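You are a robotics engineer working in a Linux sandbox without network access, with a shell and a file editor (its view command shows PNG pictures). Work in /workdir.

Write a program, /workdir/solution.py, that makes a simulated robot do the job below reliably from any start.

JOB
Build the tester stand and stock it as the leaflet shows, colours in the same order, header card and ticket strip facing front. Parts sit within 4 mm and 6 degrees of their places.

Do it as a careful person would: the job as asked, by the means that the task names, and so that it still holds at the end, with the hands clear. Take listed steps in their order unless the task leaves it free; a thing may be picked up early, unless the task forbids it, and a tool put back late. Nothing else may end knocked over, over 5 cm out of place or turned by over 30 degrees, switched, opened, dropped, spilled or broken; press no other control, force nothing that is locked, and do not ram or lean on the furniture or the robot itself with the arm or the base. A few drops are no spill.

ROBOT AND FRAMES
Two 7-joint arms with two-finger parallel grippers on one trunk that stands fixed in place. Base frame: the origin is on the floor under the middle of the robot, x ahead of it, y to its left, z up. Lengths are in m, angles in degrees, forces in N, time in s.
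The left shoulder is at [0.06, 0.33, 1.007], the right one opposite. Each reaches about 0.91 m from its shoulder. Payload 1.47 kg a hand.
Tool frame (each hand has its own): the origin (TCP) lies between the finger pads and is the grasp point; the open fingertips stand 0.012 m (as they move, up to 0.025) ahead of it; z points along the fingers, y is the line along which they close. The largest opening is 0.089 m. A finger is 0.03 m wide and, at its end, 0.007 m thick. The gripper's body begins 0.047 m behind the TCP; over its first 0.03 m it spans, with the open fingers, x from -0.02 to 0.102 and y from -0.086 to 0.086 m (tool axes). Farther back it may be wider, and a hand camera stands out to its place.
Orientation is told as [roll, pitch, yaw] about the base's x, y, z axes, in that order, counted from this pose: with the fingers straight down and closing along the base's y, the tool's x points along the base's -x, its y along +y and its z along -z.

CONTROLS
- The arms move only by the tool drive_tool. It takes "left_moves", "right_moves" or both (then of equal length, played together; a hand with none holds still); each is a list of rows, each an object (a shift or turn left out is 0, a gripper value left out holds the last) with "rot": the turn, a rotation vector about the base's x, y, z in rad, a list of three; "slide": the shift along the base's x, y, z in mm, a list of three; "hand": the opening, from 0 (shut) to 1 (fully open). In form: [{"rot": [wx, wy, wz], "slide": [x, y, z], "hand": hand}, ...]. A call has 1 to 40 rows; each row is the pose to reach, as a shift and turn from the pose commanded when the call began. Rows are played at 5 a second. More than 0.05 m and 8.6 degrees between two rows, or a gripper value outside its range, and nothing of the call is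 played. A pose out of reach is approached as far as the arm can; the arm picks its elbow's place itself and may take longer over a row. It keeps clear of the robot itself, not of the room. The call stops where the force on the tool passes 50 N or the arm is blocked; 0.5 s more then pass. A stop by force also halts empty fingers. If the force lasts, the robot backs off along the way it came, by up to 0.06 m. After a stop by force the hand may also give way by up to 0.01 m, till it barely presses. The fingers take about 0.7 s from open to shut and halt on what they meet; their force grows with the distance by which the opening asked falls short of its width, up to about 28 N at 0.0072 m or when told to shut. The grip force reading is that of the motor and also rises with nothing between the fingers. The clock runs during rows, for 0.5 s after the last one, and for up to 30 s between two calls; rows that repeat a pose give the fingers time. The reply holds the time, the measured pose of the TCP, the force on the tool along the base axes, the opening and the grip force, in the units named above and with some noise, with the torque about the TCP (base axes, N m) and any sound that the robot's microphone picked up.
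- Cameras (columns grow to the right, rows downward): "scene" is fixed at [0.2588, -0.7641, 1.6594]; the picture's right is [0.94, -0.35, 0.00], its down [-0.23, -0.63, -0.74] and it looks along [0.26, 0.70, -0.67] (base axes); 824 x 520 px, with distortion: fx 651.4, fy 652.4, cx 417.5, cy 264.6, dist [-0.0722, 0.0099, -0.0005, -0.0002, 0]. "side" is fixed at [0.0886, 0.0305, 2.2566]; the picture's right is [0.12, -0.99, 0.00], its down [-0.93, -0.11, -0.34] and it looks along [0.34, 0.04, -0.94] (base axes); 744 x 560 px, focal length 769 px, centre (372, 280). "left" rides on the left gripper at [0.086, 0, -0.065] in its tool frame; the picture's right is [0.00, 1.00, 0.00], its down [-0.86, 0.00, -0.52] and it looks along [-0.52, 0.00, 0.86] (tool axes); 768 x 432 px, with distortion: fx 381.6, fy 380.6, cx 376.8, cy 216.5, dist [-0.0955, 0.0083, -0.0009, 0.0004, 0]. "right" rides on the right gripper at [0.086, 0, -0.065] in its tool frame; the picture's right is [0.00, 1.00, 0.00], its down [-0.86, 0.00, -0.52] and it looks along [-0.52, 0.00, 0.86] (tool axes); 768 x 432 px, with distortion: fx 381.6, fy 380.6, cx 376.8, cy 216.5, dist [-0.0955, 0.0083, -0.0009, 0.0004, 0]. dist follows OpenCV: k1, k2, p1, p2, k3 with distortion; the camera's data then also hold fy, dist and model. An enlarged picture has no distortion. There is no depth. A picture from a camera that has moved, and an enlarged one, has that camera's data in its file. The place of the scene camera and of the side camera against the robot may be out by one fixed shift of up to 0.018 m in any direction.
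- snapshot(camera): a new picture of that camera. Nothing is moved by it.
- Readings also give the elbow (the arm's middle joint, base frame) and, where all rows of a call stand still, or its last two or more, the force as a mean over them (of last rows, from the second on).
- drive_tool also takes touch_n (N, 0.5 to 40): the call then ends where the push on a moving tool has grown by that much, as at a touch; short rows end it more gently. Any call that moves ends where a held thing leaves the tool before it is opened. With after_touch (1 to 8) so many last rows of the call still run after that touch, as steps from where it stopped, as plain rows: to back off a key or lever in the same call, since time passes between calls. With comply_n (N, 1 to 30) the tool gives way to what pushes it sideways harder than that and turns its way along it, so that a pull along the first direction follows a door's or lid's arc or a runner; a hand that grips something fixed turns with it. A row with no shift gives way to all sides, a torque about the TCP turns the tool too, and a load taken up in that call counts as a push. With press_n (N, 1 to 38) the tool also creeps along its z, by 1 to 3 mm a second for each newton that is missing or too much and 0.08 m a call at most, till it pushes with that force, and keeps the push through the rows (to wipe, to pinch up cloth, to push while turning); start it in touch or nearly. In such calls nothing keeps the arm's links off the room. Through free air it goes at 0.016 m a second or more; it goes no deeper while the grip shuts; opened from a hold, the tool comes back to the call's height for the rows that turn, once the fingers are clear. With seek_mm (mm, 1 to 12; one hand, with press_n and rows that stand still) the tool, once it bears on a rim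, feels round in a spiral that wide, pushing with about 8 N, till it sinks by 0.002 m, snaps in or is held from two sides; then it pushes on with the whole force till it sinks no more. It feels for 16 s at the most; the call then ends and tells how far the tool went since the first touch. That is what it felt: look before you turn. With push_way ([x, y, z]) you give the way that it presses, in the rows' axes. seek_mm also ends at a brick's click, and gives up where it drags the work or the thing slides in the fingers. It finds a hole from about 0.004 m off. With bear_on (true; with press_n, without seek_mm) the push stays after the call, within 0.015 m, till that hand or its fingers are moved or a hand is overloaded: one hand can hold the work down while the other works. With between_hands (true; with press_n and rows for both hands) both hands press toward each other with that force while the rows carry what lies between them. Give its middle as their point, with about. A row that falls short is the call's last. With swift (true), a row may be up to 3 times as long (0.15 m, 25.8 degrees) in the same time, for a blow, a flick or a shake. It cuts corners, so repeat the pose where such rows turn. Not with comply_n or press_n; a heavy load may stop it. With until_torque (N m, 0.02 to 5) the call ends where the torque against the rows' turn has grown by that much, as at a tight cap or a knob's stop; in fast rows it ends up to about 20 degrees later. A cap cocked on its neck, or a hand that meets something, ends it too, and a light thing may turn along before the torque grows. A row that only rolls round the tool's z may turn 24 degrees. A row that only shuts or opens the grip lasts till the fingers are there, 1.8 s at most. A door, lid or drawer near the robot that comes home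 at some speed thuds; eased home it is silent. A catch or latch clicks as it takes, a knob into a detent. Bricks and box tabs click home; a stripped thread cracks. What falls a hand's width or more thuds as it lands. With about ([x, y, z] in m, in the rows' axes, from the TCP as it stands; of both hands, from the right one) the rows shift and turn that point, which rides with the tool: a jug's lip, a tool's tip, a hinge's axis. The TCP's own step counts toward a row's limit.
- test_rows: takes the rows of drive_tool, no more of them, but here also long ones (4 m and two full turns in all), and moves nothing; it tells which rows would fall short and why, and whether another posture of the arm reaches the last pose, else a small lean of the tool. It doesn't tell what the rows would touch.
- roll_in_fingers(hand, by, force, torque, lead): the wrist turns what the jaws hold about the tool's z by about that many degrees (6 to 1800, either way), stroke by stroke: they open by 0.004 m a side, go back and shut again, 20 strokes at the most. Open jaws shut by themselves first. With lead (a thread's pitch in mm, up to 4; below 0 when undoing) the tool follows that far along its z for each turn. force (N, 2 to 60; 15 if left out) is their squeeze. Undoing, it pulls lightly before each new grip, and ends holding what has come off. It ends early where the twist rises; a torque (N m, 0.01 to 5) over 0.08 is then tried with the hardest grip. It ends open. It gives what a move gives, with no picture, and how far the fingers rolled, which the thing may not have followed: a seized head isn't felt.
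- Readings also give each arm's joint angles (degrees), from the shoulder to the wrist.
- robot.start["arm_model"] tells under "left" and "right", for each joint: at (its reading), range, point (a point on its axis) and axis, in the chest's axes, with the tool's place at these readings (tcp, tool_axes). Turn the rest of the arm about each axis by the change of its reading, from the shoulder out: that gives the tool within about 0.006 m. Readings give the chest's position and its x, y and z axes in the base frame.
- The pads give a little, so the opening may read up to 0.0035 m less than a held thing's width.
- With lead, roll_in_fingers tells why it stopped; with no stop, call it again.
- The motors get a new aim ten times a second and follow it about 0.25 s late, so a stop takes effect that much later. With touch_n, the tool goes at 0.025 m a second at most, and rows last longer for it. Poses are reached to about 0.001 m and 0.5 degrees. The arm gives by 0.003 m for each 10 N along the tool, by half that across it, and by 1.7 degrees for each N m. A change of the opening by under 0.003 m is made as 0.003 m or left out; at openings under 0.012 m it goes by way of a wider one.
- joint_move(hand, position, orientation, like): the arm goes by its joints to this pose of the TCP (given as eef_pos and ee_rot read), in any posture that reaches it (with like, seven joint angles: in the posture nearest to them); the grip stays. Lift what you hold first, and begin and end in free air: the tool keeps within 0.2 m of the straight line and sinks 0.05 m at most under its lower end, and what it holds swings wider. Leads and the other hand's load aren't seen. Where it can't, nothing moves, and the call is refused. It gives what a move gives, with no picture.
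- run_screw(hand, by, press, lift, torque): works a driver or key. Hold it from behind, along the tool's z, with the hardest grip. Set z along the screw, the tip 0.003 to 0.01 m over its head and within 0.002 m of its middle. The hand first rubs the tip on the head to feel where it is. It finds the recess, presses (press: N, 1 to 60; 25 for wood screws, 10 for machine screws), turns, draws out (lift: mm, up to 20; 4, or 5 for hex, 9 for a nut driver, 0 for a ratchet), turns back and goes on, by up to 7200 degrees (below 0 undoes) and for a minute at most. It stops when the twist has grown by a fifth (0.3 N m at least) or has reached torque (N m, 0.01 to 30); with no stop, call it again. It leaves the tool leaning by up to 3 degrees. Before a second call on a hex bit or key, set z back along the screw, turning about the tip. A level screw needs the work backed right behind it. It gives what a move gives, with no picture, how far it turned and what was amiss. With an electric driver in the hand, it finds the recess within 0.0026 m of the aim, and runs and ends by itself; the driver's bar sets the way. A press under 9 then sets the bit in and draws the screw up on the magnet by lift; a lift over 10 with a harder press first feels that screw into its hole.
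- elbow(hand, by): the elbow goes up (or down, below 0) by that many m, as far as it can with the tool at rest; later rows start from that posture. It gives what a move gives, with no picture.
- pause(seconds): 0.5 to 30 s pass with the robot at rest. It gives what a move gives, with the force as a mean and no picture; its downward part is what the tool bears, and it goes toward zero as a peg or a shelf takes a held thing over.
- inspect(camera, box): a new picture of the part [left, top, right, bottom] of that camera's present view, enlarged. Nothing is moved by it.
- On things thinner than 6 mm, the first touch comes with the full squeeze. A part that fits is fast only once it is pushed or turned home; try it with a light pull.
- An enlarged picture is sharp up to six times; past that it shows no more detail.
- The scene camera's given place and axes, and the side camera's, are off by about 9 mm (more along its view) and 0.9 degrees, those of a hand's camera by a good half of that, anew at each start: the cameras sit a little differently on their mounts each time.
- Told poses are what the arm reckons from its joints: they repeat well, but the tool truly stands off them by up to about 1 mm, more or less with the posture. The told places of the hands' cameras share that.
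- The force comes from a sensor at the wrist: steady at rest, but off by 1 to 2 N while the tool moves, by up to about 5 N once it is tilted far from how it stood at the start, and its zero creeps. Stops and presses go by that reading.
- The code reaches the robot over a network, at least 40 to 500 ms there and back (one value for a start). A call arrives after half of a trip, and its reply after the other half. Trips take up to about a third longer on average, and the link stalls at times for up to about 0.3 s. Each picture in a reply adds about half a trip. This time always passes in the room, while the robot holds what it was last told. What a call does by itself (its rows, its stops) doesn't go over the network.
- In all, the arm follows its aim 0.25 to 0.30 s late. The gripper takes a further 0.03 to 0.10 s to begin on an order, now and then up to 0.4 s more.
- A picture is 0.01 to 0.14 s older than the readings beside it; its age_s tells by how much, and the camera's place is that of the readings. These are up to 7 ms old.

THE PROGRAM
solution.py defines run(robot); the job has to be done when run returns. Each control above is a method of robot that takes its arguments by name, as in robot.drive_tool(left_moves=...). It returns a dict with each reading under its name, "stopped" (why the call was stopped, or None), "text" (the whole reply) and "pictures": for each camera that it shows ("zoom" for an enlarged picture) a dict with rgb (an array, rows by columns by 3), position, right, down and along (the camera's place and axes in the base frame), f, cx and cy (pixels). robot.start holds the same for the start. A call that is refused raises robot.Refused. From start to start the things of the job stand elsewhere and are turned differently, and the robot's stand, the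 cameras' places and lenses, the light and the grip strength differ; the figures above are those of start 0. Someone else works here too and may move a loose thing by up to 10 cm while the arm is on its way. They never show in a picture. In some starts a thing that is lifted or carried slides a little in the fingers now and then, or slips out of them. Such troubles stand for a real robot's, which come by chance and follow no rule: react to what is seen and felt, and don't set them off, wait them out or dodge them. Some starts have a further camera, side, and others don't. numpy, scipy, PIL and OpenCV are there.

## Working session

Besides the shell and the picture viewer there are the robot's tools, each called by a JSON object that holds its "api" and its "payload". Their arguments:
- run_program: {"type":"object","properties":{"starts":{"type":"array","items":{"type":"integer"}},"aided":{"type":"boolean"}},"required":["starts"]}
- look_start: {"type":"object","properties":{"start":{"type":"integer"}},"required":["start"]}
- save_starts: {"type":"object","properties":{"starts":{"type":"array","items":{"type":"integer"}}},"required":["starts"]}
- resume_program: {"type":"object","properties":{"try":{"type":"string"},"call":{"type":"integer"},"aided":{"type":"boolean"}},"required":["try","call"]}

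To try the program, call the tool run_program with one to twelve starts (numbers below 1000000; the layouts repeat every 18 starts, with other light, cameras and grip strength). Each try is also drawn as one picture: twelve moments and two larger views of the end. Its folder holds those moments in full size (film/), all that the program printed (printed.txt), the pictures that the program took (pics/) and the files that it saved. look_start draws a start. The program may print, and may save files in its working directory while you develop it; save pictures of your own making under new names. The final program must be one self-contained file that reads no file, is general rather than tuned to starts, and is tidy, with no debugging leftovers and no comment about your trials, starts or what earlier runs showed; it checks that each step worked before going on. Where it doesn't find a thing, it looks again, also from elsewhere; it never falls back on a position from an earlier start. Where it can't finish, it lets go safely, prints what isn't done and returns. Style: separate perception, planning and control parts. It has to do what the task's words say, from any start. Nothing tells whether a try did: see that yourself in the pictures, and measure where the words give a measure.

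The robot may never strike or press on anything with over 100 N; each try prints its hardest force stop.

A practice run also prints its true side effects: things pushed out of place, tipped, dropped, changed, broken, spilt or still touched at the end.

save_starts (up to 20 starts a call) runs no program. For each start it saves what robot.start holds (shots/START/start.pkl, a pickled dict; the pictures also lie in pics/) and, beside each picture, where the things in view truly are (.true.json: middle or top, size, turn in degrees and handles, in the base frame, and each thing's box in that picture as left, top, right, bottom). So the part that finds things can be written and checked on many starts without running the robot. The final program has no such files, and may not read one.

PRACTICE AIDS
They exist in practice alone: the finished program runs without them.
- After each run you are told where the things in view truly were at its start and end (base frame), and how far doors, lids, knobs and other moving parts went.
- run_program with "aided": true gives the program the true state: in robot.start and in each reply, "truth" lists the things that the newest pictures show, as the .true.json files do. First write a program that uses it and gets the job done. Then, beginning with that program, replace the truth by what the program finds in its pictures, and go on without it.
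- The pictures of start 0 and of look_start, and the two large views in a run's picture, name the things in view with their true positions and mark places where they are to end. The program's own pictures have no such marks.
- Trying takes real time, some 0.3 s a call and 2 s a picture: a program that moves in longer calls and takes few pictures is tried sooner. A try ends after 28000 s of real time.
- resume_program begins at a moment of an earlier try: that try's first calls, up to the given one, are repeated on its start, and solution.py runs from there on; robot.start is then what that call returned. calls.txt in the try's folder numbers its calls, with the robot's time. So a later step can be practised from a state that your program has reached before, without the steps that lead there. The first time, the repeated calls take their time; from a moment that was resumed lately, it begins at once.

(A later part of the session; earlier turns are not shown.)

```bash
cd /workdir && cat src/38_scene* src/39_measure* src/40_planning*
```

```text
# ======================================================================================
# Perception: what is known of the table
# ======================================================================================

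TABLE_AREA = np.array([(200, -680), (880, 720)])
TABLE_LEVELS = (725, 755)
STILL_THERE, FOUND, SURE = 0.4, 0.6, 0.9
PLAIN, PRINTED = 0.01, 0.03
IN_PARTS_TRAY = {"low shelf": (0, 0), "high shelf": (0, 72), "header card": (0, 163)}


class Scene:
    """The plinth, the parts (a part's pose is None while it is lost) and the trays and leaflet round them."""

    def __init__(self):
        self.plinth = Body("plinth", plinth_shape(), None)
        self.parts, self.built, self.fixtures = [], [], {}

    @property
    def table(self):
        return self.plinth.pose[2, 3]

    def named(self, name):
        return next(part for part in self.parts if part.name == name)

    def stand(self):
        return [self.plinth] + self.built

    def things(self, *without):
        return [body for body in [self.plinth] + self.parts if body.pose is not None and body not in without]

    def loose(self):
        return self.things(*self.stand())

    def lost(self):
        return [part for part in self.parts if part.pose is None]

    def obstacles(self, *without):
        return self.things(*without) + [body for body in self.fixtures.values() if body not in without]

    def place_of(self, part):
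        """Where the part belongs, given how the parts that guide it really stand."""
        place = self.plinth.pose @ part.seat
        anchors = [(self.named(name), point) for name, point in part.anchors]
        if not anchors or any(guide not in self.built for guide, _ in anchors):
            return place
        drawn = carry(self.plinth.pose, [point for _, point in anchors])
        real = np.array([carry(guide.pose @ inverse(guide.seat), point) for guide, point in anchors])
        angle = np.cross(unit(drawn[-1] - drawn[0]), unit(real[-1] - real[0]))[2]
        return twisted(place, (real - drawn).mean(0) * (1, 1, 0), angle * Z, drawn.mean(0))

    def release_of(self, part):
        """Where the part is to be let go."""
        return self.place_of(part) if part.poise is None else self.place_of(part) @ part.poise

    def is_home(self, part):
        """Whether the part sits in its place, well within the job's tolerances."""
        off = inverse(self.plinth.pose @ part.seat) @ part.pose
        spin = 0 if part.shape.barrels else abs(wrap(yaw_of(off), 360 / len(part.turns)))
        return np.linalg.norm(carry(off, part.shape.middle) - part.shape.middle) < 3.3 and max(tilt_of(off), spin) < 5

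    def shift_stand(self, pose):
        """Put the plinth at this pose, with all that is built on it."""
        motion = pose @ inverse(self.plinth.pose)
        for body in self.stand():
            body.pose = motion @ body.pose

    def note_trays(self):
        """Place the trays by the parts that they hold."""
        guesses = []
        for name, offset in IN_PARTS_TRAY.items():
            pose = facing_robot(self.named(name).pose) @ shift(*np.negative(offset))
            guesses.append((pose[0, 3], pose[1, 3], yaw_of(pose)))
        x, y, yaw = np.median(guesses, 0)
        self.fixtures["parts tray"] = Body("parts tray", parts_tray_shape(), flat(x, y, self.table, yaw))
        strip = facing_robot(self.named("ticket strip").pose)
        self.fixtures["stock tray"] = Body("stock tray", stock_tray_shape(), flat(*strip[:2, 3], self.table, yaw_of(strip)))

    def note_leaflet(self, view):
        """The stock's colours from left to right, if this view shows the leaflet's plan."""
        for colours, pixels in rows_of_dots(view, self.things()):
            dots = view.on_level(pixels, self.table + LEAFLET_DOT_HEIGHT)
            along = (dots[-1] - dots[0]) / 4
            if abs(np.linalg.norm(along) - LEAFLET_DOT_PITCH) < 1.5:
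                pose = flat(*dots.mean(0), np.degrees(np.arctan2(along[1], along[0])))
                self.fixtures["leaflet"] = Body("leaflet", leaflet_shape(), pose)
                return colours
        return None


def facing_robot(pose):
    """The pose, or the same turned half round: whichever has its front (-y) toward the robot."""
    return pose if pose[0, 1] > 0 else pose @ turn(Z, 180)


def misfit(part, place):
    """How far the part's corners are from where they would be at this place."""
    return carry(part.pose, part.shape.corners) - carry(place, part.shape.corners)


def stands_up(part):
    return tilt_of(part.pose) < 25


def calibrate(scene, views_by_arm, level_known):
    """Fit the mounts of the hands' cameras, and everything seen in their views. Returns the mounts."""
    freedoms = [Freedom(views, 6, 1) for views in views_by_arm]
    freedoms += [Freedom([body], (4, 4, 2), (0.3, 0.3, 2)) for body in scene.loose()]
    freedoms += [Freedom([scene.plinth], (10, 10, 0 if level_known else 10), (0, 0, 4))]
    reaches = (3, 2, 1.5) if scene.loose() else (20, 14, 9, 5, 3, 1.5)
    share = fit(sum(views_by_arm, []), scene.things(), freedoms, reaches=reaches)["plinth"]
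    return [inverse(views[0].told) @ views[0].pose for views in views_by_arm] if share > 0.4 else None


def leanings(part):
    """The part's pose and, for a plate that stands on edge, the same leaning either way."""
    if not part.shape.stands_on_edge or not stands_up(part):
        return [part.pose]
    foot = np.eye(3)[part.shape.sizes[:2].argmax()]
    return [part.pose @ turn(foot, lean) for lean in (0, 4, -4, 8, -8)]


def confirm(scene, part, views, least=STILL_THERE):
    """Fit a part, or the plinth, close to where it is thought to be. Returns whether it was seen there."""
    rise, tip = (0, 0) if part is scene.plinth else (0.3 if len(views) == 1 else 1.5, 0.7)
    search = Search(views, scene.obstacles(part))
    pose, merit = search.polish(part, leanings(part), (4, 4, rise), (tip, tip, 3), (6, 3, 1.5), enough=1.1)
    if merit > least:
        part.pose = pose
    return merit > least


def seek(scene, part, search, area, fallen):
    """Look for a part that stands in the area or, if it may have fallen, lies there in any way."""
    pose, merit = search.find(part, UPRIGHT, (scene.table, scene.table + part.rests), area)
    if fallen:
        stances = UPRIGHT + part.falls
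        options = [(pose, merit + 0.1), search.polish(part, [scene.place_of(part)], 1.5, 1.5, (3, 1.5)),
                   search.find(part, stances, (scene.table, scene.table + 22), area)]
        if max(merit for _, merit in options) < 1.15:
            pose, merit = search.find(part, stances, (scene.table, scene.table + 90), area, wobble=10)
            options.append((pose, merit - 0.05))
        pose, merit = max(options, key=lambda option: option[1])
    if merit > FOUND:
        part.pose = levelled(part.shape, pose)
        search.explain(part)


def levelled(shape, pose):
    """The pose, or one that looks the same: a round part is spun till its y axis lies level,
    and a plain block or shelf counts as the right way up."""
    if shape.barrels and tilt_of(pose) > 3:
        across = unit(np.cross(Z, pose[:3, 2]))
        return frame(np.stack([np.cross(across, pose[:3, 2]), across, pose[:3, 2]], 1), pose[:3, 3])
    if shape.sizes.argmin() == 2 and tilt_of(pose) > 90:
        return pose @ half_turns(shape, True)[2]
    return pose


def seek_lost(scene, views, area=TABLE_AREA, fallen=False):
    """Look for all lost parts, the big ones first."""
    search = Search(views, scene.obstacles())
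    for part in sorted(scene.lost(), key=lambda part: -part.shape.radius):
        seek(scene, part, search, area, fallen)


def seek_stand(scene, views):
    """Find the plinth, with whatever is built on it, where it was or elsewhere. Returns whether it was seen."""
    search, plinth = Search(views, scene.obstacles(*scene.stand())), scene.plinth
    places = [plinth.pose] + search.candidates(plinth.shape, UPRIGHT, (scene.table, scene.table), TABLE_AREA, 0)
    best, best_share = plinth.pose, 0.0
    for pose, angle in itertools.product(places, (0, 180)):
        if best_share < 0.7:
            scene.shift_stand(pose @ turn(Z, angle))
            freedom = Freedom(scene.stand(), (8, 8, 0), (0, 0, 4), anchor=plinth.pose)
            share = np.mean(list(fit(views, scene.stand()[:6], [freedom], scene.obstacles(), (12, 7, 4, 2)).values()))
            if share > best_share:
                best, best_share = plinth.pose, share
    scene.shift_stand(best if best_share > 0.35 else places[0])
    return best_share > 0.35


def squared_up(in_hand, hold, reach):
    """A part's pose in the tool's frame, centred between the fingers and flat against them:
    it can only have slid or swung in their plane. reach is where they press on it."""
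    slip = shift(z=-reach) @ in_hand @ hold @ shift(z=reach)
    swing = np.degrees(np.arctan2(slip[0, 2], slip[2, 2]))
    return shift(slip[0, 3], 0, slip[2, 3] + reach) @ turn(Y, swing) @ shift(z=-reach) @ inverse(hold)


def seek_in_hand(scene, part, views, pads):
    """Find a part that may have slid or swung between the pads (the tool's pose at their middle).
    The farther it would have moved, the better the pictures have to bear that out."""
    slips = np.array(list(itertools.product(np.arange(-18, 19, 3), np.arange(-6, 22, 3), np.arange(-30, 31, 2))), float)
    motions = turned(slips[:, 2:] * Y)
    motions[:, [0, 2], 3] = slips[:, :2]
    search = Search(views, scene.obstacles(part))
    sunk = [pads @ shift(z=by) @ inverse(pads) @ part.pose for by in (0, 5, 10)]

    def settle(pose):
        trial = part.at(pose)
        freedoms = [Freedom([trial], (4, 0.3, 4), (0.25, 3, 0.2), anchor=pads)]
        share = fit(views, [trial], freedoms, search.known, (5, 3, 1.5))[part.name]
        slip = inverse(pads) @ trial.pose @ inverse(part.pose) @ pads
        doubt = 0.006 * (abs(slip[0, 3]) + tilt_of(slip)) + 0.002 * abs(slip[2, 3])
        return share + 0.5 * search.likeness(part.shape, trial.pose[None])[0] - doubt, trial.pose

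    poses = sunk + list(search.leaders(part.shape, pads @ motions @ inverse(pads) @ part.pose, 4, 5))
    part.pose = max(map(settle, poses), key=lambda option: option[0])[1]


def refit_stand(scene, views, reaches, part=None, pads=None):
    """Fit the stand and a part that is carried to it; pads is the tool's pose at their middle.
    Returns the shares of the edges that match, by name."""
    stand = scene.stand()
    freedoms = [Freedom(stand, (5, 5, 0), (0, 0, 2), anchor=scene.plinth.pose)]
    freedoms += [Freedom([views[0]], 0.5, 0.1)] + [Freedom([view], 1.5, 0.3) for view in views[1:]]
    if part is not None:
        freedoms += [Freedom([scene.named(name)], (0.3, 0.3, 0.1), 0.2) for name, _ in part.anchors]
        freedoms += [Freedom([part], (5, 0.3, 5), (0.25, 5, 0.2), anchor=pads)]
    return fit(views, stand + [part] * (part is not None), freedoms, scene.things(), reaches)


def settled(scene, part, views):
    """Fit a part that rests in its guides. Returns whether it was seen there."""
    pose, merit = Search(views, scene.obstacles(part)).polish(part, leanings(part), 1, 1.5, (3, 1.5, 1))
    if merit > FOUND:
        part.pose = pose
    return merit > FOUND


def ink_on(part, view, others):
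    """For the face of a plate that the view shows: whether it is the front, the share of it that
    is print, and how high on the plate that lies (0 to 1)."""
    length, thickness, height = part.shape.sizes
    front = carry(inverse(part.pose), view.eye)[1] < 0
    xs, zs = np.meshgrid(np.arange(-0.36 * length, 0.36 * length, 0.5), np.arange(3, height - 3, 0.5))
    points = carry(part.pose, np.stack([xs, np.full(xs.shape, thickness / (-2 if front else 2)), zs], -1))
    pixels = view.project(points)
    seen = view.within(pixels) & unhidden(view.eye, points.reshape(-1, 3), others + view.blockers, 3).reshape(xs.shape)
    level = np.log(cv2.GaussianBlur(sample(view.rgb, pixels).mean(2), (0, 0), 1.2) + 8)
    ground = cv2.medianBlur(np.uint8(45 * level), 51) / 45
    ink = seen & (np.abs(level - ground) > 0.25)
    return front, ink.sum() / max(seen.sum(), 1), zs[ink].mean() / height if ink.any() else 0.5


# ======================================================================================
# Planning: reach, paths and grasps
# ======================================================================================

FINGERS_DOWN = np.diag([-1.0, 1.0, -1.0])
FULL_OPENING = 88.8
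CAMERA_PLACE = np.array([86.0, 0.0, -65.0])
SIGHT_ANGLE = 25.0
EASY_STRETCH, FULL_STRETCH = 620.0, 641.0
FULL_WINDING = 164.0
MARGIN = 15.0
LIFT = 26.0
CRUISE = 105.0
PAD_MIDDLE = 16.0


def tool_pose(place, yaw, pitch=0.0, roll=0.0):
    """Fingers down, turned by yaw; pitch swings the fingertips away from the camera's side."""
    return flat(*place, yaw) @ turn(Y, -pitch) @ turn(X, roll) @ frame(FINGERS_DOWN)


def hold_of(grip):
    """The tool's pose in the part's frame."""
    return tool_pose(grip.tip, grip.yaw, grip.pitch) @ shift(z=-fingertip_reach(grip.width))


def raised(tool, by):
    """The tool's pose moved up within the plane of its fingers."""
    closing = tool[:3, 1]
    return shift(*by * unit(Z - closing[2] * closing)) @ tool


def swing_and_yaw(pose):
    """The tool's orientation as a yaw followed by a tilt (a rotation vector)."""
    up = -pose[:3, 2]
    swing = unit(np.cross(Z, up)) * np.arccos(np.clip(up[2], -1, 1))
    return swing, yaw_of(Rotation.from_rotvec(-swing).as_matrix() @ pose[:3, :3] @ FINGERS_DOWN)


def bearing(shoulder, place):
    return np.degrees(np.arctan2(place[1] - shoulder[1], place[0] - shoulder[0]))


def winding(shoulder, pose):
    """About the angle of the arm's last joint at this pose."""
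    return wrap(swing_and_yaw(pose)[1] - bearing(shoulder, pose[:3, 3] - 247 * pose[:3, 2]) - 180)


def stretch(shoulder, pose):
    """Distance from the shoulder to the wrist's centre at this pose; the arm is straight at 649."""
    to_flange = pose[:3, 3] - 247 * pose[:3, 2] - shoulder
    along = to_flange @ pose[:3, 2]
    return np.hypot(along, np.linalg.norm(to_flange - along * pose[:3, 2]) - 76)


def path(shoulder, start, goal, wound, step):
    """Poses a row apart from start to goal, turning the way that keeps the wrist off its stop.
    Also returns how far the wrist is then wound."""
    (swing, yaw), (goal_swing, goal_yaw) = swing_and_yaw(start), swing_and_yaw(goal)
    goal_wound = winding(shoulder, goal)
    if abs(wound + wrap(goal_wound - wound)) < 190:
        goal_wound = wound + wrap(goal_wound - wound)
    sweep = bearing(shoulder, goal[:3, 3]) - bearing(shoulder, start[:3, 3]) + goal_wound - wound
    sweep += wrap(goal_yaw - yaw - sweep)
    turning = abs(sweep) + np.degrees(np.linalg.norm(goal_swing - swing))
    count = int(max(1, np.ceil(distance(start, goal) / step), np.ceil(turning / 8.0)))
    poses = []
    for share in np.arange(1, count + 1) / count:
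        tilt = Rotation.from_rotvec(swing + share * (goal_swing - swing)).as_matrix()
        rotation = tilt @ turn(Z, yaw + share * sweep)[:3, :3] @ FINGERS_DOWN
        poses.append(frame(rotation, start[:3, 3] + share * (goal[:3, 3] - start[:3, 3])))
    return poses, goal_wound


def vantage(shoulder, target, yaw, lean, away):
    """A tool pose whose camera looks at the target from this far, leaning so much from the
    vertical; swung round the target toward the shoulder as far as the arm's reach needs."""
    pose = tool_pose((0, 0, 0), yaw, lean - SIGHT_ANGLE) @ shift(*-CAMERA_PLACE)
    pose = shift(*target) @ pose @ turn(Y, -SIGHT_ANGLE) @ shift(z=-away) @ turn(Y, SIGHT_ANGLE)
    axis = unit(np.cross(Z, shoulder - target))
    for _ in range(30):
        if stretch(shoulder, pose) < EASY_STRETCH:
            break
        pose = twisted(pose, 0, np.radians(1.5) * axis, np.asarray(target, float))
    return pose
```

```bash
cd /workdir && cat src/45_routes* src/50_control* src/55_moving*
```

```text
def within_reach(shoulder, pose, limit=FULL_STRETCH - 6):
    """The pose, drawn level toward the shoulder as far as the arm needs."""
    inward = unit((shoulder - pose[:3, 3]) * (1, 1, 0))
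    for _ in range(80):
        if stretch(shoulder, pose) <= limit:
            break
        pose = shift(*3 * inward) @ pose
    return pose


def strain(shoulder, *poses):
    """0 where the arm is at ease in all these poses, more near its limits, infinite beyond them."""
    stretched = max(stretch(shoulder, pose) for pose in poses)
    wound = max(abs(winding(shoulder, pose)) for pose in poses)
    folded = min(np.linalg.norm((pose[:3, 3] - 247 * pose[:3, 2] - shoulder)[:2]) for pose in poses)
    if stretched > FULL_STRETCH or wound > FULL_WINDING or folded < 140:
        return np.inf
    return max(0.0, stretched - EASY_STRETCH) / 10 + max(0.0, wound - 145) / 10


def clearance(load, pose, obstacles, table, enough=MARGIN):
    """The least gap of the load (bodies given in the tool's frame) when the tool is at this pose."""
    bodies = [body.at(pose @ body.pose) for body in load]
    return min(min(body.gap_to(obstacles, enough), body.corners()[:, 2].min() - table) for body in bodies)


def hand_at(opening):
    return Body("hand", gripper_shape(round(opening)), np.eye(4))


def route(arm, goal, load, obstacles, table):
    """Waypoints to the goal: a straight line if that is free, else up, across and down. Far moves
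    pass above the height of the stock, in case some of it has been moved."""
    def gap(start, end, wound, floor=table):
        poses, wound = path(arm.shoulder, start, end, wound, 20.0)
        return min(clearance(load, pose, obstacles, floor) for pose in poses), wound

    floor = table + (CRUISE - MARGIN) * (np.linalg.norm((goal - arm.aim)[:2, 3]) > 50)
    ends = [clearance(load, pose, obstacles, table) for pose in (arm.aim, goal)]
    if gap(arm.aim, goal, arm.winding(), floor)[0] >= MARGIN:
        return [goal]
    for height in np.arange(min(arm.aim[2, 3], goal[2, 3]) + 15, 1150, 15):
        up, down = (within_reach(arm.shoulder, shift(z=max(0, height - pose[2, 3])) @ pose) for pose in (arm.aim, goal))
        crossing, wound = gap(up, down, path(arm.shoulder, arm.aim, up, arm.winding(), 20.0)[1], floor)
        if (crossing >= MARGIN and gap(arm.aim, up, arm.winding())[0] >= min(ends[0] - 4, 4)
                and gap(down, goal, wound)[0] >= min(ends[1] - 1, 4)):
            return [up, down, goal]
    return None


def vantages(scene, arm, target, lean, away):
    """The poses from which the arm's camera can look at the target, in their order round it."""
    poses = [vantage(arm.shoulder, target, yaw, lean, away) for yaw in range(0, 360, 15)]
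    poses = [pose for pose in poses if strain(arm.shoulder, pose) < 1
             and clearance([hand_at(FULL_OPENING)], pose, scene.obstacles(), scene.table, 40) >= 40]
    return sorted(poses, key=lambda pose: winding(arm.shoulder, pose))


@dataclass
class Grasp:
    """Which arm takes a part how; pose is the part's, among those that look alike."""

    arm: object
    pose: np.ndarray
    grip: Grip
    opening: float = 0.0


def roomiest(scene, part, options):
    """Of these (cost, grasp), the one that is best when the room for the open fingers counts too."""
    best, best_cost = None, np.inf
    for cost, grasp in sorted(options, key=lambda option: option[0]):
        tool = grasp.pose @ hold_of(grasp.grip)
        for spare in (14, 8):
            if cost >= best_cost:
                return best
            opening = min(grasp.grip.width + spare, FULL_OPENING)
            hand = [hand_at(opening)]
            below = clearance([hand_at(grasp.grip.width)], tool, [], scene.table, 1)
            gap = min(clearance(hand, raised(tool, up), scene.obstacles(part), -np.inf, 8) for up in (0, 20, 45))
            total = cost + (8 - gap) / 2 + (14 - spare) / 4
            if min(gap, below) > 0.3 and total < best_cost:
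                best, best_cost = Grasp(grasp.arm, grasp.pose, grasp.grip, opening), total
    return best


def placing_cost(scene, part, grip):
    """A grip's cost, with that of the stand's being in the hand's way."""
    tool = scene.release_of(part) @ hold_of(grip)
    return grip.cost + max(0.0, 1 - clearance([hand_at(grip.width + 4)], tool, scene.stand(), scene.table, 1))


def release_spare(scene, arm):
    """How much wider the fingers open to let go, given the room beside them."""
    return 8 if clearance([hand_at(arm.opening + 8)], arm.pose, scene.stand(), scene.table, 1) > 0 else 4


def righting_poses(scene, part, arm):
    """The poses between which the shut fingertips draw the top edge of a leaning plate to its place.
    The hand keeps to the front, clear of the shelf."""
    place, top = scene.place_of(part), part.shape.sizes[2] * Z
    _, lean, height = carry(inverse(place) @ part.pose, top)
    options = [[place @ shift(0, y - 4, height) @ turn(X, 9) @ tool_pose((0, 0, fingertip_reach(0)), yaw) for y in (lean, 0)]
               for yaw in (0, 180)]
    return min(options, key=lambda poses: strain(arm.shoulder, *poses))


def choose_grasp(scene, part, arms):
    """The grasp that suits both where the part stands and where it goes; None if there is none."""
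    options = []
    for grip in part.grips:
        cost, hold = placing_cost(scene, part, grip), hold_of(grip)
        placed = scene.release_of(part) @ hold
        for arm, angle in itertools.product(arms, part.turns):
            pose = part.pose @ turn(Z, angle)
            effort = strain(arm.shoulder, pose @ hold, raised(pose @ hold, LIFT)) + strain(arm.shoulder, placed)
            effort += abs(winding(arm.shoulder, pose @ hold) - winding(arm.shoulder, placed)) / 300
            options.append((cost + effort + abs(pose[1, 3] - arm.shoulder[1]) / 200, Grasp(arm, pose, grip)))
    return roomiest(scene, part, options)


def choose_post(scene, watcher, part, place, tool):
    """A pose from which the free hand's camera sees a part at this place, with the other hand at this pose.
    It should show the part's foot, from another side than the other camera, and a plate's face."""
    low = part.shape.wires[part.shape.wires[:, 2] < 15]
    points, target = carry(place, low[::max(1, len(low) // 60)]), place[:3, 3]
    blockers = scene.obstacles(part) + [hand_at(20).at(tool)]
    sight = unit(target - carry(tool, CAMERA_PLACE))

    def merit(post):
        eye = carry(post, CAMERA_PLACE)
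        view = unit(target - eye)
        centred = view @ (post @ turn(Y, -SIGHT_ANGLE))[:3, 2] > np.cos(np.radians(15))
        apart = watcher.sign * (post[1, 3] - target[1]) > 170 and post[0, 3] > 220
        if not centred or not apart or clearance([hand_at(FULL_OPENING)], post, blockers, scene.table, 50) < 50:
            return -np.inf
        facing = min(abs(view @ tool[:3, 1]), 0.4) if part.shape.stands_on_edge else 0.0
        return (unhidden(eye, points, blockers).mean() * (1 + 3 * facing) + np.linalg.norm(np.cross(view, sight))
                - 0.1 * strain(watcher.shoulder, post) + 0.15 * (post is watcher.aim))

    posts = [vantage(watcher.shoulder, target, -watcher.sign * yaw, lean, away)
             for yaw, lean, away in itertools.product(range(60, 141, 10), (45, 55, 65), (370, 430))]
    return max([watcher.aim] + posts, key=merit)


def choose_spot(scene, arm):
    """The tool's pose that stands its part on the nearest free spot of the table; None if there is none."""
    part = arm.held
    load = [hand_at(arm.opening + 14), part.at(arm.in_hand)]
    spots_by_way = sorted(itertools.product(range(290, 640, 35), range(-480, 481, 40)), key=lambda xy: np.linalg.norm(xy - part.pose[:2, 3]))
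    for (x, y), angle in itertools.product(spots_by_way, (0, 45, -45, 90, -90)):
        tool = flat(x, y, scene.table, yaw_of(part.pose) + angle) @ inverse(arm.in_hand)
        if strain(arm.shoulder, tool) < 1 and clearance(load, tool, scene.obstacles(part), -np.inf, 40) >= 40:
            return tool
    return None


def choose_site(scene):
    """Where to build: in front of the gap between the trays, facing the robot, in reach of both arms."""
    middle = np.mean([scene.fixtures[name].pose[1, 3] for name in ("parts tray", "stock tray")])
    wish = np.array([430, np.clip(middle, -60, 90)])
    sites = [flat(x, y, scene.table, -90) for x in (430, 400) for y in range(-60, 91, 10)]
    obstacles = scene.obstacles(scene.plinth)
    return max(sites, key=lambda site: scene.plinth.at(site).gap_to(obstacles, 50) - 0.1 * np.linalg.norm(site[:2, 3] - wish))


def slide_poses(start, goal, sweep):
    """Upright poses a short row apart from start to goal, turning by sweep on the way."""
    count = int(max(1, np.ceil(distance(start, goal) / 12), np.ceil(abs(sweep) / 4)))
    return [flat(*(start[:3, 3] + share * (goal[:3, 3] - start[:3, 3])), yaw_of(start) + share * sweep)
            for share in np.arange(1, count + 1) / count]


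def plinth_holds():
    """Pinches between the riser's recess and the plinth's back or front: (hold, width, cost)."""
    for (y, width, cost), x, yaw in itertools.product(((54.9, 30.4, 0), (-32.9, 74.2, 3)), (0, -35, 35, -68, 68), (0, 180)):
        if cost == 0 or abs(x) < 40:
            yield tool_pose((x, y, 13 + fingertip_reach(width)), yaw), width, cost + abs(x) / 50


def choose_drag(scene, site, arms):
    """The arm, hold, width and plinth poses that slide the plinth to the site, turning it at a free spot."""
    start, obstacles = scene.plinth.pose, scene.obstacles(scene.plinth)
    now = scene.plinth.gap_to(obstacles, 10)
    spots_to_turn = [site] + [flat(x, y, scene.table, 0) for x in (430, 390, 350) for y in start[1, 3] + np.array([0, -40, 40, -80, 80])]
    shortest = wrap(yaw_of(site) - yaw_of(start))
    best, best_cost = None, np.inf
    for (rank, spot), sweep in itertools.product(enumerate(spots_to_turn), (shortest, shortest - np.copysign(360, shortest))):
        if rank / 5 + abs(sweep) / 90 >= best_cost:
            continue
        before, after = flat(*spot[:3, 3], yaw_of(start)), flat(*spot[:3, 3], yaw_of(site))
        poses = slide_poses(start, before, 0) + slide_poses(before, after, sweep) + slide_poses(after, site, 0)
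        gaps = [scene.plinth.at(pose).gap_to(obstacles, 12) for pose in poses[::2]]
        if min(gaps) < min(now - 1, 3):
            continue
        for arm, (hold, width, cost) in itertools.product(arms, plinth_holds()):
            tools = [pose @ hold for pose in [start] + poses[::3] + [site]]
            wound = np.degrees(np.unwrap(np.radians([winding(arm.shoulder, tool) for tool in tools])))
            cost += rank / 5 + abs(sweep) / 90 + (12 - min(gaps)) / 3 + strain(arm.shoulder, *tools)
            if cost < best_cost and np.abs(wound).max() < FULL_WINDING:
                if min(clearance([hand_at(width + 14)], tool, obstacles, scene.table, 6) for tool in tools) >= 6:
                    best, best_cost = (arm, hold, width, poses), cost
    return best


# ======================================================================================
# Control: the arms, the grippers and their cameras
# ======================================================================================

TOUCH = 4.5


class Trouble(Exception):
    """A step did not work."""


class Arm:
    """One arm: its readings, the pose last commanded (aim), what it holds and its camera."""

    def __init__(self, rig, side):
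        self.rig, self.side, self.sign = rig, side, 1 if side == "left" else -1
        self.shoulder = np.array([60.0, 330.0 * self.sign, 1007.0])
        self.aim, self.readings_in_aim = self.pose, 1
        self.held, self.in_hand, self.hold, self.held_width = None, None, None, 0.0
        self.mount, self.white = np.eye(4), None
        self.lens = View(rig.readings["pictures"][side])
        self.camera = inverse(self.pose) @ self.lens.told

    def reading(self, name):
        return self.rig.readings[f"{self.side}_{name}"]

    @property
    def pose(self):
        rotation = Rotation.from_euler("xyz", self.reading("ee_rot"), degrees=True).as_matrix()
        return frame(rotation @ FINGERS_DOWN, 1000 * np.array(self.reading("eef_pos")))

    @property
    def opening(self):
        return 1000 * self.reading("width")

    def body(self):
        return Body(self.side + " hand", gripper_shape(round(self.opening)), self.pose)

    def winding(self):
        """How far the wrist is wound, with the sign that its last joint shows near the stop."""
        joint = self.reading("joint angles")[6] * self.sign
        return joint + wrap(winding(self.shoulder, self.aim) - joint)

    def note_hold(self, part):
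        """From now on the part moves with the hand (None: nothing does)."""
        self.held, self.in_hand = part, None if part is None else inverse(self.pose) @ part.pose

    def take(self, body, hold, width):
        """Shut the fingers on a body of this width."""
        self.grip(0)
        if not -3.6 < self.opening - width < 3.0 or self.opening < 1:
            raise Trouble(f"the {body.name} was missed")
        self.note_hold(body)
        self.hold, self.held_width = hold, self.opening

    def let_go(self, spare):
        self.note_hold(None)
        self.grip(self.opening + spare)

    def check_hold(self, stopped=None):
        if self.held is not None and (self.opening < self.held_width - 2 or "left the tool" in (stopped or "")):
            name = self.held.name
            self.note_hold(None)
            raise Trouble(f"the {name} slipped out of the fingers")

    def _row(self, pose, opening):
        row = {"slide": (pose[:3, 3] - self.aim[:3, 3]).tolist(), "rot": rotvec_between(self.aim, pose).tolist()}
        if opening is not None:
            row["hand"] = float(np.clip(opening / FULL_OPENING, 0, 1))
        return row

    def play(self, poses, opening=None, **options):
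        """Run through these poses, one a row. Returns why it was stopped early, or None."""
        poses, stopped, short = list(poses), None, False
        while poses and not stopped and not short:
            count = 1
            while count < min(len(poses), 40) and angle_between(self.aim, poses[count]) < 170:
                count += 1
            batch, poses = poses[:count], poses[count:]
            rows = {self.side + "_moves": [self._row(pose, opening) for pose in batch]}
            stopped = self.rig.call("drive_tool", **rows, **options)["stopped"]
            pressed = "press_n" in options
            short = not (stopped or pressed) and (distance(self.pose, batch[-1]) > 5 or angle_between(self.pose, batch[-1]) > 3)
            if stopped and "touch_n" in options:
                self.aim, self.readings_in_aim = nearest_on([self.aim] + batch, self.pose), 2
            elif stopped or short or pressed:
                self.aim, self.readings_in_aim = self.pose, 1
            else:
                self.aim = batch[-1]
        if self.held is not None:
            self.held.pose = self.pose @ self.in_hand
        for arm in self.rig.arms:
            arm.check_hold(stopped if arm is self else None)
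        if short:
            raise Trouble(f"the {self.side} arm fell short")
        return stopped

    def line_to(self, *goals, step=40.0):
        poses, start, wound = [], self.aim, self.winding()
        for goal in goals:
            leg, wound = path(self.shoulder, start, goal, wound, step)
            poses, start = poses + leg, goal
        return poses + [start]

    def move(self, *goals, opening=None, step=40.0):
        """Go through free air, in straight lines, to each of the goals. The joints stick a little, so the
        tool scatters round the commanded pose; the mean of the readings keeps the aim true to that."""
        stopped = self.play(self.line_to(*goals, step=step), opening)
        if stopped:
            raise Trouble(f"the {self.side} arm was stopped: {stopped}")
        self.readings_in_aim = min(self.readings_in_aim + 1, 8)
        self.aim = between(self.aim, self.pose, 1 / self.readings_in_aim)

    def feel_to(self, goal, force=TOUCH, step=5.0):
        """Go slowly to the goal; returns whether a touch ended the move."""
        return bool(self.play(self.line_to(goal, step=step), touch_n=force))

    def grip(self, opening):
        self.play([self.aim], opening)

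    def aim_at(self, points, pad):
        return self.look(self.box_round(points, pad))

    def box_round(self, points, pad):
        """The part of the camera's view (left, top, right, bottom) that shows the points and a pad (mm) round them."""
        self.lens.pose = self.pose @ self.camera @ self.mount
        pixels, pad = self.lens.project(points), pad * self.lens.scale_at(points).mean()
        return np.clip([pixels.min(0) - pad, pixels.max(0) + pad], 0, self.lens.size).ravel()

    def look(self, box=None):
        """A picture of the hand's camera, or an enlarged part of its view."""
        if box is None:
            picture = self.rig.call("snapshot", camera=self.side)["pictures"][self.side]
        else:
            picture = self.rig.call("inspect", camera=self.side, box=[int(edge) for edge in box])["pictures"]["zoom"]
        view = View(picture, self.mount, self.white)
        view.blockers = [arm.body() for arm in self.rig.arms]
        return view


class Rig:
    """The robot with its latest readings."""

    def __init__(self, robot):
        self.robot, self.readings = robot, robot.start
        self.arms = self.left, self.right = Arm(self, "left"), Arm(self, "right")

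    def other(self, arm):
        return self.right if arm is self.left else self.left

    def call(self, control, **arguments):
        try:
            reply = getattr(self.robot, control)(**arguments)
        except self.robot.Refused as refusal:
            raise Trouble(f"{control} was refused: {refusal}") from refusal
        if "left_eef_pos" in reply:
            self.readings = reply
        return reply




def overview(y, x=560):
    """High over the table, with the camera looking about straight down."""
    return tool_pose((x, y, 1080), 180, -40)


class Mover:
    """Moves the arms round everything that is known."""

    def __init__(self, rig, scene):
        self.rig, self.scene = rig, scene

    def travel(self, arm, goal, opening=None):
        load = [hand_at(max(arm.opening, opening or 0))]
        load += [arm.held.at(arm.in_hand)] if arm.held else []
        waypoints = route(arm, goal, load, self.scene.obstacles(arm.held), self.scene.table)
        if waypoints is None:
            raise Trouble(f"there is no free way for the {arm.side} hand")
        if opening is not None and opening > arm.opening + 3 and len(waypoints) > 1:
            arm.move(waypoints.pop(0))
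        arm.move(*waypoints, opening=opening)

    def park(self, arm, beyond=0.0):
        """Take the hand out to its own side, well beyond this y."""
        y = arm.sign * np.clip(arm.sign * beyond + 260, 380, 620)
        if arm.held:
            goal = tool_pose((450, y, 980), swing_and_yaw(arm.aim)[1])
            if distance(arm.aim, goal) > 5:
                self.travel(arm, goal if strain(arm.shoulder, goal) < 1 else tool_pose(goal[:3, 3], -90 * arm.sign))
        elif distance(arm.aim, overview(y)) > 5:
            self.travel(arm, overview(y), FULL_OPENING)

    def make_room(self, arm, place):
        """Get the other hand out of the way if it is near this place or beyond it."""
        other = self.rig.other(arm)
        if other.sign * (other.aim[1, 3] - place[1]) < 200:
            self.park(other, place[1])

    def withdraw(self, arm):
        """Lift the hand gently out of whatever it is at."""
        if arm.held is None and 1 < arm.opening < 75 and arm.reading("gripper_force") > 5:
            arm.grip(arm.opening + 10)
        load = [hand_at(arm.opening)] + ([arm.held.at(arm.in_hand)] if arm.held else [])
        for _ in range(4):
            if clearance(load, arm.aim, self.scene.obstacles(arm.held), self.scene.table + 60) >= MARGIN:
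                return
            arm.feel_to(within_reach(arm.shoulder, raised(arm.aim, 35), FULL_STRETCH), force=12)

    def get_clear(self):
        """Lift both hands and take them out to their sides. One may have to go before the other can."""
        for last in (False, True):
            for arm in sorted(self.rig.arms, key=lambda arm: -arm.sign * arm.aim[1, 3]):
                try:
                    self.withdraw(arm)
                    self.park(arm)
                except Trouble:
                    if last:
                        raise
```

```bash
cd /workdir && cat src/58_looking* src/60_job*
```

```text
# ======================================================================================
# Looking about
# ======================================================================================

class Lookout:
    """Takes the cameras to where they are needed and keeps the scene up to date."""

    def __init__(self, rig, scene, mover):
        self.rig, self.scene, self.mover = rig, scene, mover
        self.survey_views, self.surveyed = {}, None

    def free_arm(self, place):
        return min((arm for arm in self.rig.arms if arm.held is None), key=lambda arm: -arm.sign * place[1])

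    def survey(self):
        """Find the plinth and all parts, calibrate the cameras on them and read the leaflet."""
        scene, arms = self.scene, self.rig.arms
        scene.plinth.pose, scene.parts = None, []
        views = self.survey_views = {arm: [] for arm in arms}
        for arm in sorted(arms, key=lambda arm: -abs(arm.pose[1, 3])):
            arm.move(overview(380 * arm.sign), opening=FULL_OPENING)
            views[arm].append(arm.look())
        for arm in arms:
            arm.move(overview(130 * arm.sign))
            views[arm].append(arm.look())
            arm.white = white_of(np.concatenate([view.rgb for view in views[arm]]))
            for view in views[arm]:
                view.white = arm.white
            if scene.plinth.pose is None:
                self.find_plinth(arm, views[arm])
            for yaw in (-90 * arm.sign, 90 * arm.sign, 15 * arm.sign):
                arm.move(vantage(arm.shoulder, scene.plinth.middle(), yaw, 20, 330))
                views[arm].append(arm.look())
            arm.move(overview(380 * arm.sign))
        self.calibrate(level_known=False)
        self.surveyed = scene.plinth.pose
        scene.parts = parts_in_order(self.read_leaflet())
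        seek_lost(scene, sum(views.values(), []))
        if scene.lost():
            self.search_table()
        if any(scene.named(name).pose is None for name in [*IN_PARTS_TRAY, "ticket strip"]):
            raise Trouble("the trays' parts were not all found")
        scene.note_trays()

    def find_plinth(self, arm, views):
        for pose in (overview(0), overview(130 * arm.sign, 420), overview(-130 * arm.sign), None):
            found, merit = Search(views).find(self.scene.plinth, UPRIGHT, TABLE_LEVELS, TABLE_AREA)
            if merit > FOUND:
                self.scene.plinth.pose = found
                return
            if pose is not None:
                arm.move(pose)
                views.append(arm.look())
        raise Trouble("the plinth was not found")

    def calibrate(self, level_known):
        mounts = calibrate(self.scene, list(self.survey_views.values()), level_known)
        if mounts is None:
            raise Trouble("the cameras do not agree on the plinth")
        for arm, mount in zip(self.survey_views, mounts):
            arm.mount = mount

    def calibrate_at(self, level):
        """Calibrate again now that the table's height is known. The plinth may have been moved since the survey."""
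        scene = self.scene
        now, scene.plinth.pose = scene.plinth.pose, self.surveyed
        scene.plinth.pose = shift(z=level - scene.table) @ scene.plinth.pose
        self.calibrate(level_known=True)
        scene.plinth.pose = flat(*now[:2, 3], level, yaw_of(now))

    def read_leaflet(self):
        arm, plinth = self.rig.right, self.scene.plinth.middle()
        for aside, lean in itertools.product((-150, -250, -50, 50), (45, 55)):
            target = (TABLE_AREA[1, 0] - 30, plinth[1] + aside, self.scene.table + LEAFLET_DOT_HEIGHT)
            arm.move(vantage(arm.shoulder, np.array(target), -20, lean, 350))
            colours = self.scene.note_leaflet(arm.look())
            if colours:
                self.mover.park(arm)
                return colours
        raise Trouble("the leaflet could not be read")

    def look_round(self, place, away=330):
        """Views of a place from three sides."""
        arm, views = self.free_arm(place), []
        self.mover.make_room(arm, place - (0, 100 * arm.sign, 0))
        poses = vantages(self.scene, arm, np.asarray(place, float), 25, away)
        for share in (0.1, 0.5, 0.9) if poses else ():
            self.mover.travel(arm, poses[int(share * len(poses))], FULL_OPENING)
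            views.append(arm.look())
        return views

    def search_table(self):
        """Look over the whole table for what is lost, and then closely at what turns up."""
        views, lost = [], self.scene.lost()
        for side, places in ((1, (420, 250, 80)), (-1, (-420, -250, -80))):
            arm = self.free_arm((0, side))
            self.mover.make_room(arm, (0, places[-1] if arm.sign == side else places[0]))
            for x, y in [(600, y) for y in places] + [(410, y) for y in places[::-1]]:
                if strain(arm.shoulder, overview(y, x)) < np.inf:
                    self.mover.travel(arm, overview(y, x), FULL_OPENING)
                    views.append(arm.look())
        seek_lost(self.scene, views, fallen=True)
        for part in lost:
            if part.pose is not None:
                self.revise(part.middle())

    def revise(self, place):
        """Look round a place, and find anew whatever is not where it was thought to be."""
        scene, views = self.scene, self.look_round(place)
        held = [arm.held for arm in self.rig.arms]
        if views and np.linalg.norm(scene.plinth.middle() - place) < 200:
            seek_stand(scene, views)
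        for part in scene.loose():
            if views and part not in held and Search(views, scene.obstacles(part)).coverage(part) > 0.8:
                if not confirm(scene, part, views, SURE):
                    part.pose = None
        if views:
            seek_lost(scene, views, np.clip(place[:2] + [[-230], [230]], *TABLE_AREA), fallen=True)

    def find_again(self, body):
        """Look for a thing near where it was last, then closely where it turns up, else everywhere."""
        place = None if body.pose is None else body.middle()
        if place is not None:
            if body not in self.scene.stand():
                body.pose = None
            place[2] = self.scene.table + 30
            self.revise(place)
            if body.pose is not None and np.linalg.norm((body.middle() - place)[:2]) > 70:
                self.revise(body.middle())
        if self.scene.lost():
            self.search_table()

    def read_print(self, part):
        """Turn the pose of a standing plate so that its printed face is its front."""
        scene, middle = self.scene, part.middle()
        arm = self.free_arm(middle)
        self.mover.make_room(arm, middle)
        points = carry(part.pose, part.shape.skin[part.shape.colour][:, 0])

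        def merit(pose):
            eye = carry(pose, CAMERA_PLACE)
            return abs(unit(eye - middle) @ part.pose[:3, 1]) * unhidden(eye, points, scene.obstacles(part)).mean()

        for pose in sorted(vantages(scene, arm, middle, 45, 290), key=merit, reverse=True)[:3]:
            self.mover.travel(arm, pose, FULL_OPENING)
            view = arm.aim_at(part.corners(), 25)
            if not confirm(scene, part, [view]):
                raise Trouble(f"the {part.name} is not where it was")
            front, ink, _ = ink_on(part, view, scene.obstacles(part))
            if not PLAIN < ink < PRINTED:
                part.pose = part.pose if front == (ink >= PRINTED) else part.pose @ turn(Z, 180)
                return
        raise Trouble(f"the print on the {part.name} could not be made out")

    def views_on(self, arm, part):
        """What the cameras of both hands see of a part and its place."""
        points = np.vstack([part.corners(), carry(self.scene.place_of(part), part.shape.corners)])
        return [arm.look(), self.rig.other(arm).aim_at(points, 45)]

    def gauge(self, arm, part, thorough=False):
        """Measure the part in the hand against the stand."""
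        scene, views, pads = self.scene, self.views_on(arm, part), arm.pose @ shift(z=PAD_MIDDLE)
        part.pose = arm.pose @ squared_up(arm.in_hand, arm.hold, PAD_MIDDLE)
        if thorough:
            seek_in_hand(scene, part, views, pads)
        shares = refit_stand(scene, views, (8, 5, 3, 1.5, 1) if thorough else (3, 1.5, 1), part, pads)
        arm.note_hold(part)
        on_stand = np.mean([shares[body.name] for body in scene.stand()[:6]])
        if not thorough and min(shares[part.name], on_stand) < 0.45:
            self.gauge(arm, part, thorough=True)
        elif on_stand < 0.3:
            raise Trouble("the stand is not where it was")

    def check_seat(self, arm, part):
        """Measure a part that was let go on the stand. Returns whether it was seen there."""
        scene, views = self.scene, self.views_on(arm, part)
        refit_stand(scene, views, (4, 2, 1))
        part.pose = scene.place_of(part)
        return settled(scene, part, views)

    def faults(self):
        """Look over the stand; returns the parts on it that are not seen in their places."""
        scene = self.scene
        views = self.look_round(carry(scene.plinth.pose, (0, -10, 60)))
        if not views or not seek_stand(scene, views):
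            raise Trouble("the stand could not be looked over")
        shown = [part for part in scene.built if Search(views, scene.obstacles(part)).coverage(part) > 0.5]
        return [part for part in shown if not (settled(scene, part, views) and scene.is_home(part))]
# ======================================================================================
# The job
# ======================================================================================

ATTEMPTS = 6
TRAY_REACH = 690.0


class Job:
    def __init__(self, robot):
        self.rig, self.scene = Rig(robot), Scene()
        self.mover = Mover(self.rig, self.scene)
        self.lookout = Lookout(self.rig, self.scene, self.mover)
        self.tray_home, self.level = None, None

    # ---- the plinth and the tray ----

    def bring_plinth(self):
        """Slide the plinth to where both hands can work on it, its front toward the robot."""
        scene, plinth = self.scene, self.scene.plinth
        site = choose_site(scene)
        if distance(plinth.pose, site) < 15 and angle_between(plinth.pose, site) < 4 and self.level is not None:
            return
        arm, hold, width, _ = self.plan_drag(site, self.rig.arms)
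        self.mover.park(self.rig.other(arm))
        self.mover.travel(arm, within_reach(arm.shoulder, shift(z=70) @ plinth.pose @ hold), width + 14)
        self.expect(arm, plinth)
        arm, hold, width, poses = self.plan_drag(site, [arm])
        self.mover.travel(arm, shift(z=25) @ plinth.pose @ hold)
        arm.feel_to(shift(z=4) @ plinth.pose @ hold)
        self.feel_level(arm, hold)
        arm.move(plinth.pose @ hold)
        arm.take(plinth, hold, width)
        stopped = arm.play([shift(z=scene.table - pose[2, 3]) @ pose @ hold for pose in poses + poses[-1:]])
        arm.let_go(14)
        plinth.pose = flat(*plinth.pose[:2, 3], self.level, yaw_of(plinth.pose))
        arm.move(shift(z=60) @ arm.aim)
        if stopped or refit_stand(scene, [arm.look()], (8, 4, 2, 1))["plinth"] < 0.4:
            raise Trouble("the plinth did not come along")

    def plan_drag(self, site, arms):
        plan = choose_drag(self.scene, site, arms)
        if plan is None:
            raise Trouble("there is no way to slide the plinth")
        return plan

    def feel_level(self, arm, hold):
        """Touch the floor of the plinth's recess. That gives the table's height, on which the cameras' calibration rests."""
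        scene, plinth = self.scene, self.scene.plinth
        touched = self.level is not None or arm.feel_to(shift(z=-8) @ plinth.pose @ hold, force=3, step=1.0)
        surveyed = plinth.pose
        self.expect(arm, plinth)
        if not touched or distance(surveyed, plinth.pose) > 5:
            raise Trouble("the plinth was not felt")
        if self.level is None:
            self.level = arm.pose[2, 3] - fingertip_reach(arm.opening) - 12
            self.lookout.calibrate_at(self.level)

    def draw_tray(self):
        """Bring the parts tray nearer if its last row is out of reach."""
        self.tray_home = self.scene.fixtures["parts tray"].pose if self.tray_home is None else self.tray_home
        excess = np.linalg.norm((carry(self.tray_home, (0, 163, 0)) - self.rig.left.shoulder)[:2]) - TRAY_REACH
        if excess > 0:
            self.slide_tray(shift(-max(excess, 20)) @ self.tray_home)

    def return_tray(self):
        self.slide_tray(self.tray_home)

    def slide_tray(self, goal):
        """Pinch the parts tray's front rim and slide the tray."""
        scene, arm = self.scene, self.rig.left
        tray = scene.fixtures["parts tray"]
        if distance(tray.pose, goal) < 5:
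            return
        cargo = {part: inverse(tray.pose) @ part.pose for part in scene.loose()
                 if np.abs(carry(inverse(tray.pose), part.middle())[:2] - (0, 43)).max() < 137}
        hold = tool_pose((0, PARTS_TRAY_FRONT, 7 + fingertip_reach(3)), 0)
        self.mover.make_room(arm, tray.pose[:3, 3])
        self.mover.travel(arm, shift(z=40) @ tray.pose @ hold, 24)
        if arm.feel_to(tray.pose @ hold):
            raise Trouble("the tray's rim was missed")
        arm.grip(13)
        arm.take(tray, hold, 3)
        try:
            start, way = arm.aim, goal[:3, 3] - tray.pose[:3, 3]
            shares = (1 - np.cos(np.linspace(0, np.pi, 8 + int(np.linalg.norm(way) / 4)))) / 2
            arm.play([shift(*share * way) @ start for share in shares])
        finally:
            arm.let_go(20)
            tray.pose = flat(*tray.pose[:2, 3], scene.table, yaw_of(tray.pose))
            for part, in_tray in cargo.items():
                part.pose = tray.pose @ in_tray
        arm.move(shift(z=40) @ arm.aim)
        if distance(tray.pose, goal) > 8:
            raise Trouble("the tray did not come along")

    # ---- the parts ----

    def expect(self, arm, body):
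        if not confirm(self.scene, body, [arm.look()]):
            raise Trouble(f"the {body.name} is not where it was")

    def post_watcher(self, arm, part, in_hand):
        """Put the free hand where it sees the part go in."""
        watcher, place = self.rig.other(arm), shift(z=part.entry + 4) @ self.scene.release_of(part)
        post = choose_post(self.scene, watcher, part, place, place @ inverse(in_hand))
        if post is not watcher.aim:
            self.mover.travel(watcher, post, FULL_OPENING)

    def pick(self, part):
        """Take a part that stands; returns the arm that holds it."""
        if part.printed:
            self.lookout.read_print(part)
        grasp = choose_grasp(self.scene, part, self.rig.arms)
        if grasp is None:
            raise Trouble(f"no hand can get at the {part.name}")
        arm, part.pose, hold = grasp.arm, grasp.pose, hold_of(grasp.grip)
        above = part.top() + 35 - carry(part.pose, grasp.grip.tip)[2]
        self.mover.make_room(arm, part.middle())
        self.mover.travel(arm, within_reach(arm.shoulder, raised(part.pose @ hold, above)), grasp.opening)
        if arm.sign * (part.middle() - self.scene.plinth.middle())[1] > 100:
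            self.post_watcher(arm, part, inverse(hold))
        self.expect(arm, part)
        tool = part.pose @ hold
        self.mover.travel(arm, within_reach(arm.shoulder, raised(tool, above - 18)))
        if arm.feel_to(raised(tool, 12)) or arm.feel_to(tool, step=3):
            raise Trouble(f"the hand met something at the {part.name}")
        self.expect(arm, part)
        arm.take(part, hold, grasp.grip.width)
        part.pose = arm.pose @ squared_up(arm.in_hand, hold, PAD_MIDDLE)
        arm.note_hold(part)
        arm.move(raised(arm.aim, LIFT), step=6)
        return arm

    def tool_for(self, arm, height):
        """The tool's pose that holds its part this high over where it is to be let go."""
        return shift(z=height) @ self.scene.release_of(arm.held) @ inverse(arm.in_hand)

    def line_up(self, arm, part):
        """Bring the part just over its guides, coming in anew while the joints stop too far off."""
        for attempt in range(5):
            goal = self.tool_for(arm, part.entry + 1.2)
            arm.move(*[shift(z=2) @ goal @ turn(Z, (-1) ** attempt)] * (attempt > 0), goal, step=3)
            if np.abs(misfit(part, self.scene.release_of(part))[:, :2]).max() < 0.45 + 0.05 * attempt:
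                return

    def insert(self, arm, part):
        """Carry the part over the stand and lower it into its guides."""
        scene, ready = self.scene, part.entry + 3
        above = max(body.top() for body in scene.stand()) - scene.release_of(part)[2, 3]
        if self.rig.other(arm).sign * (self.rig.other(arm).aim - scene.release_of(part))[1, 3] < 170:
            self.mover.make_room(arm, scene.release_of(part)[:3, 3])
        self.mover.travel(arm, self.tool_for(arm, above + 25))
        self.post_watcher(arm, part, arm.in_hand)
        self.lookout.gauge(arm, part, thorough=True)
        arm.move(self.tool_for(arm, above + 10))
        blocked = arm.feel_to(self.tool_for(arm, ready))
        for attempt in range(6):
            if blocked:
                arm.move(shift(z=max(3, ready - misfit(part, scene.release_of(part))[:, 2].min())) @ arm.aim, step=4)
            self.lookout.gauge(arm, part, thorough=blocked and attempt % 2 == 0)
            if blocked and arm.feel_to(self.tool_for(arm, ready)):
                continue
            self.line_up(arm, part)
            arm.feel_to(self.tool_for(arm, 0.2), step=1.5)
            blocked = np.abs(misfit(part, scene.release_of(part))).max() > 2.5
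            if not blocked:
                return
        raise Trouble(f"the {part.name} did not go in")

    def right_up(self, arm, part):
        """A plate that leans in its slot is drawn upright by its top edge, under a light push."""
        start, end = righting_poses(self.scene, part, arm)
        arm.move(raised(start, 25), opening=0, step=10)
        if arm.feel_to(raised(start, 8)) or not arm.feel_to(raised(start, -5), force=3, step=1.0):
            raise Trouble(f"the top of the {part.name} was not felt")
        way = end[:3, 3] - start[:3, 3]
        arm.play([shift(*share * way) @ arm.aim for share in np.clip(np.linspace(-0.3, 1.2, 16), 0, 1)], press_n=3)
        arm.move(raised(arm.aim, 30), step=6)

    def seat(self, arm, part):
        scene = self.scene
        self.insert(arm, part)
        arm.let_go(release_spare(scene, arm))
        part.pose = scene.place_of(part)
        arm.move(raised(arm.aim, part.top() + 20 - carry(arm.aim, fingertip_reach(arm.opening) * Z)[2]), step=8)
        for attempt in range(4):
            if not self.lookout.check_seat(arm, part):
                break
            if scene.is_home(part):
                scene.built.append(part)
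                return
            if part.name != "ticket strip" or attempt == 3:
                break
            self.right_up(arm, part)
        raise Trouble(f"the {part.name} is not seen in its place")

    def install(self, part):
        arm = next((arm for arm in self.rig.arms if arm.held is part), None)
        if arm is None:
            if part.pose is None:
                raise Trouble(f"the {part.name} was not found")
            if self.scene.is_home(part):
                self.scene.built.append(part)
                return
            if not stands_up(part):
                raise Trouble(f"the {part.name} lies")
            arm = self.pick(part)
        self.seat(arm, part)

    def set_down(self, arm):
        """Stand what the hand holds on a free spot of the table."""
        tool = choose_spot(self.scene, arm)
        if tool is None:
            raise Trouble(f"there is no room to put down the {arm.held.name}")
        self.mover.make_room(arm, tool[:3, 3])
        self.mover.travel(arm, shift(z=35) @ tool)
        arm.feel_to(shift(z=-6) @ tool, force=3, step=2)
        arm.let_go(14)
        self.mover.withdraw(arm)

    # ---- the whole ----

    def persist(self, step, subject=None):
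        """Do a step; after trouble, get clear, look again at what it deals with and try anew.
        Returns whether it was done."""
        for attempt in range(ATTEMPTS):
            try:
                if attempt:
                    self.recover(subject, attempt)
                step()
                return True
            except Trouble as trouble:
                print(f"Trouble: {trouble}.")
        return False

    def recover(self, subject, attempt):
        if self.scene.plinth.pose is None:
            return
        for arm in self.rig.arms:
            if arm.held is not None and arm.held not in self.scene.parts:
                arm.let_go(14)
        self.mover.get_clear()
        holder = next((arm for arm in self.rig.arms if arm.held is not None), None)
        if holder is not None:
            self.lookout.find_again(self.scene.plinth)
            if attempt % 2 == 0:
                self.set_down(holder)
        elif subject is not None:
            self.lookout.find_again(subject)

    def build(self):
        """Returns what is not done."""
        scene = self.scene
        if not self.persist(self.lookout.survey) or not self.persist(self.bring_plinth, scene.plinth):
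            return ["the whole stand"]
        for part in scene.parts:
            if not self.persist(lambda: self.install(part), part):
                break
            if part.name == "riser":
                self.persist(self.draw_tray)
        self.persist(self.return_tray)
        for arm in self.rig.arms:
            self.mover.park(arm)
        return [part.name for part in scene.parts if part not in scene.built]


def run(robot):
    undone = Job(robot).build()
    print("Not done: " + ", ".join(undone) + "." if undone else "The stand is built and stocked.")
```

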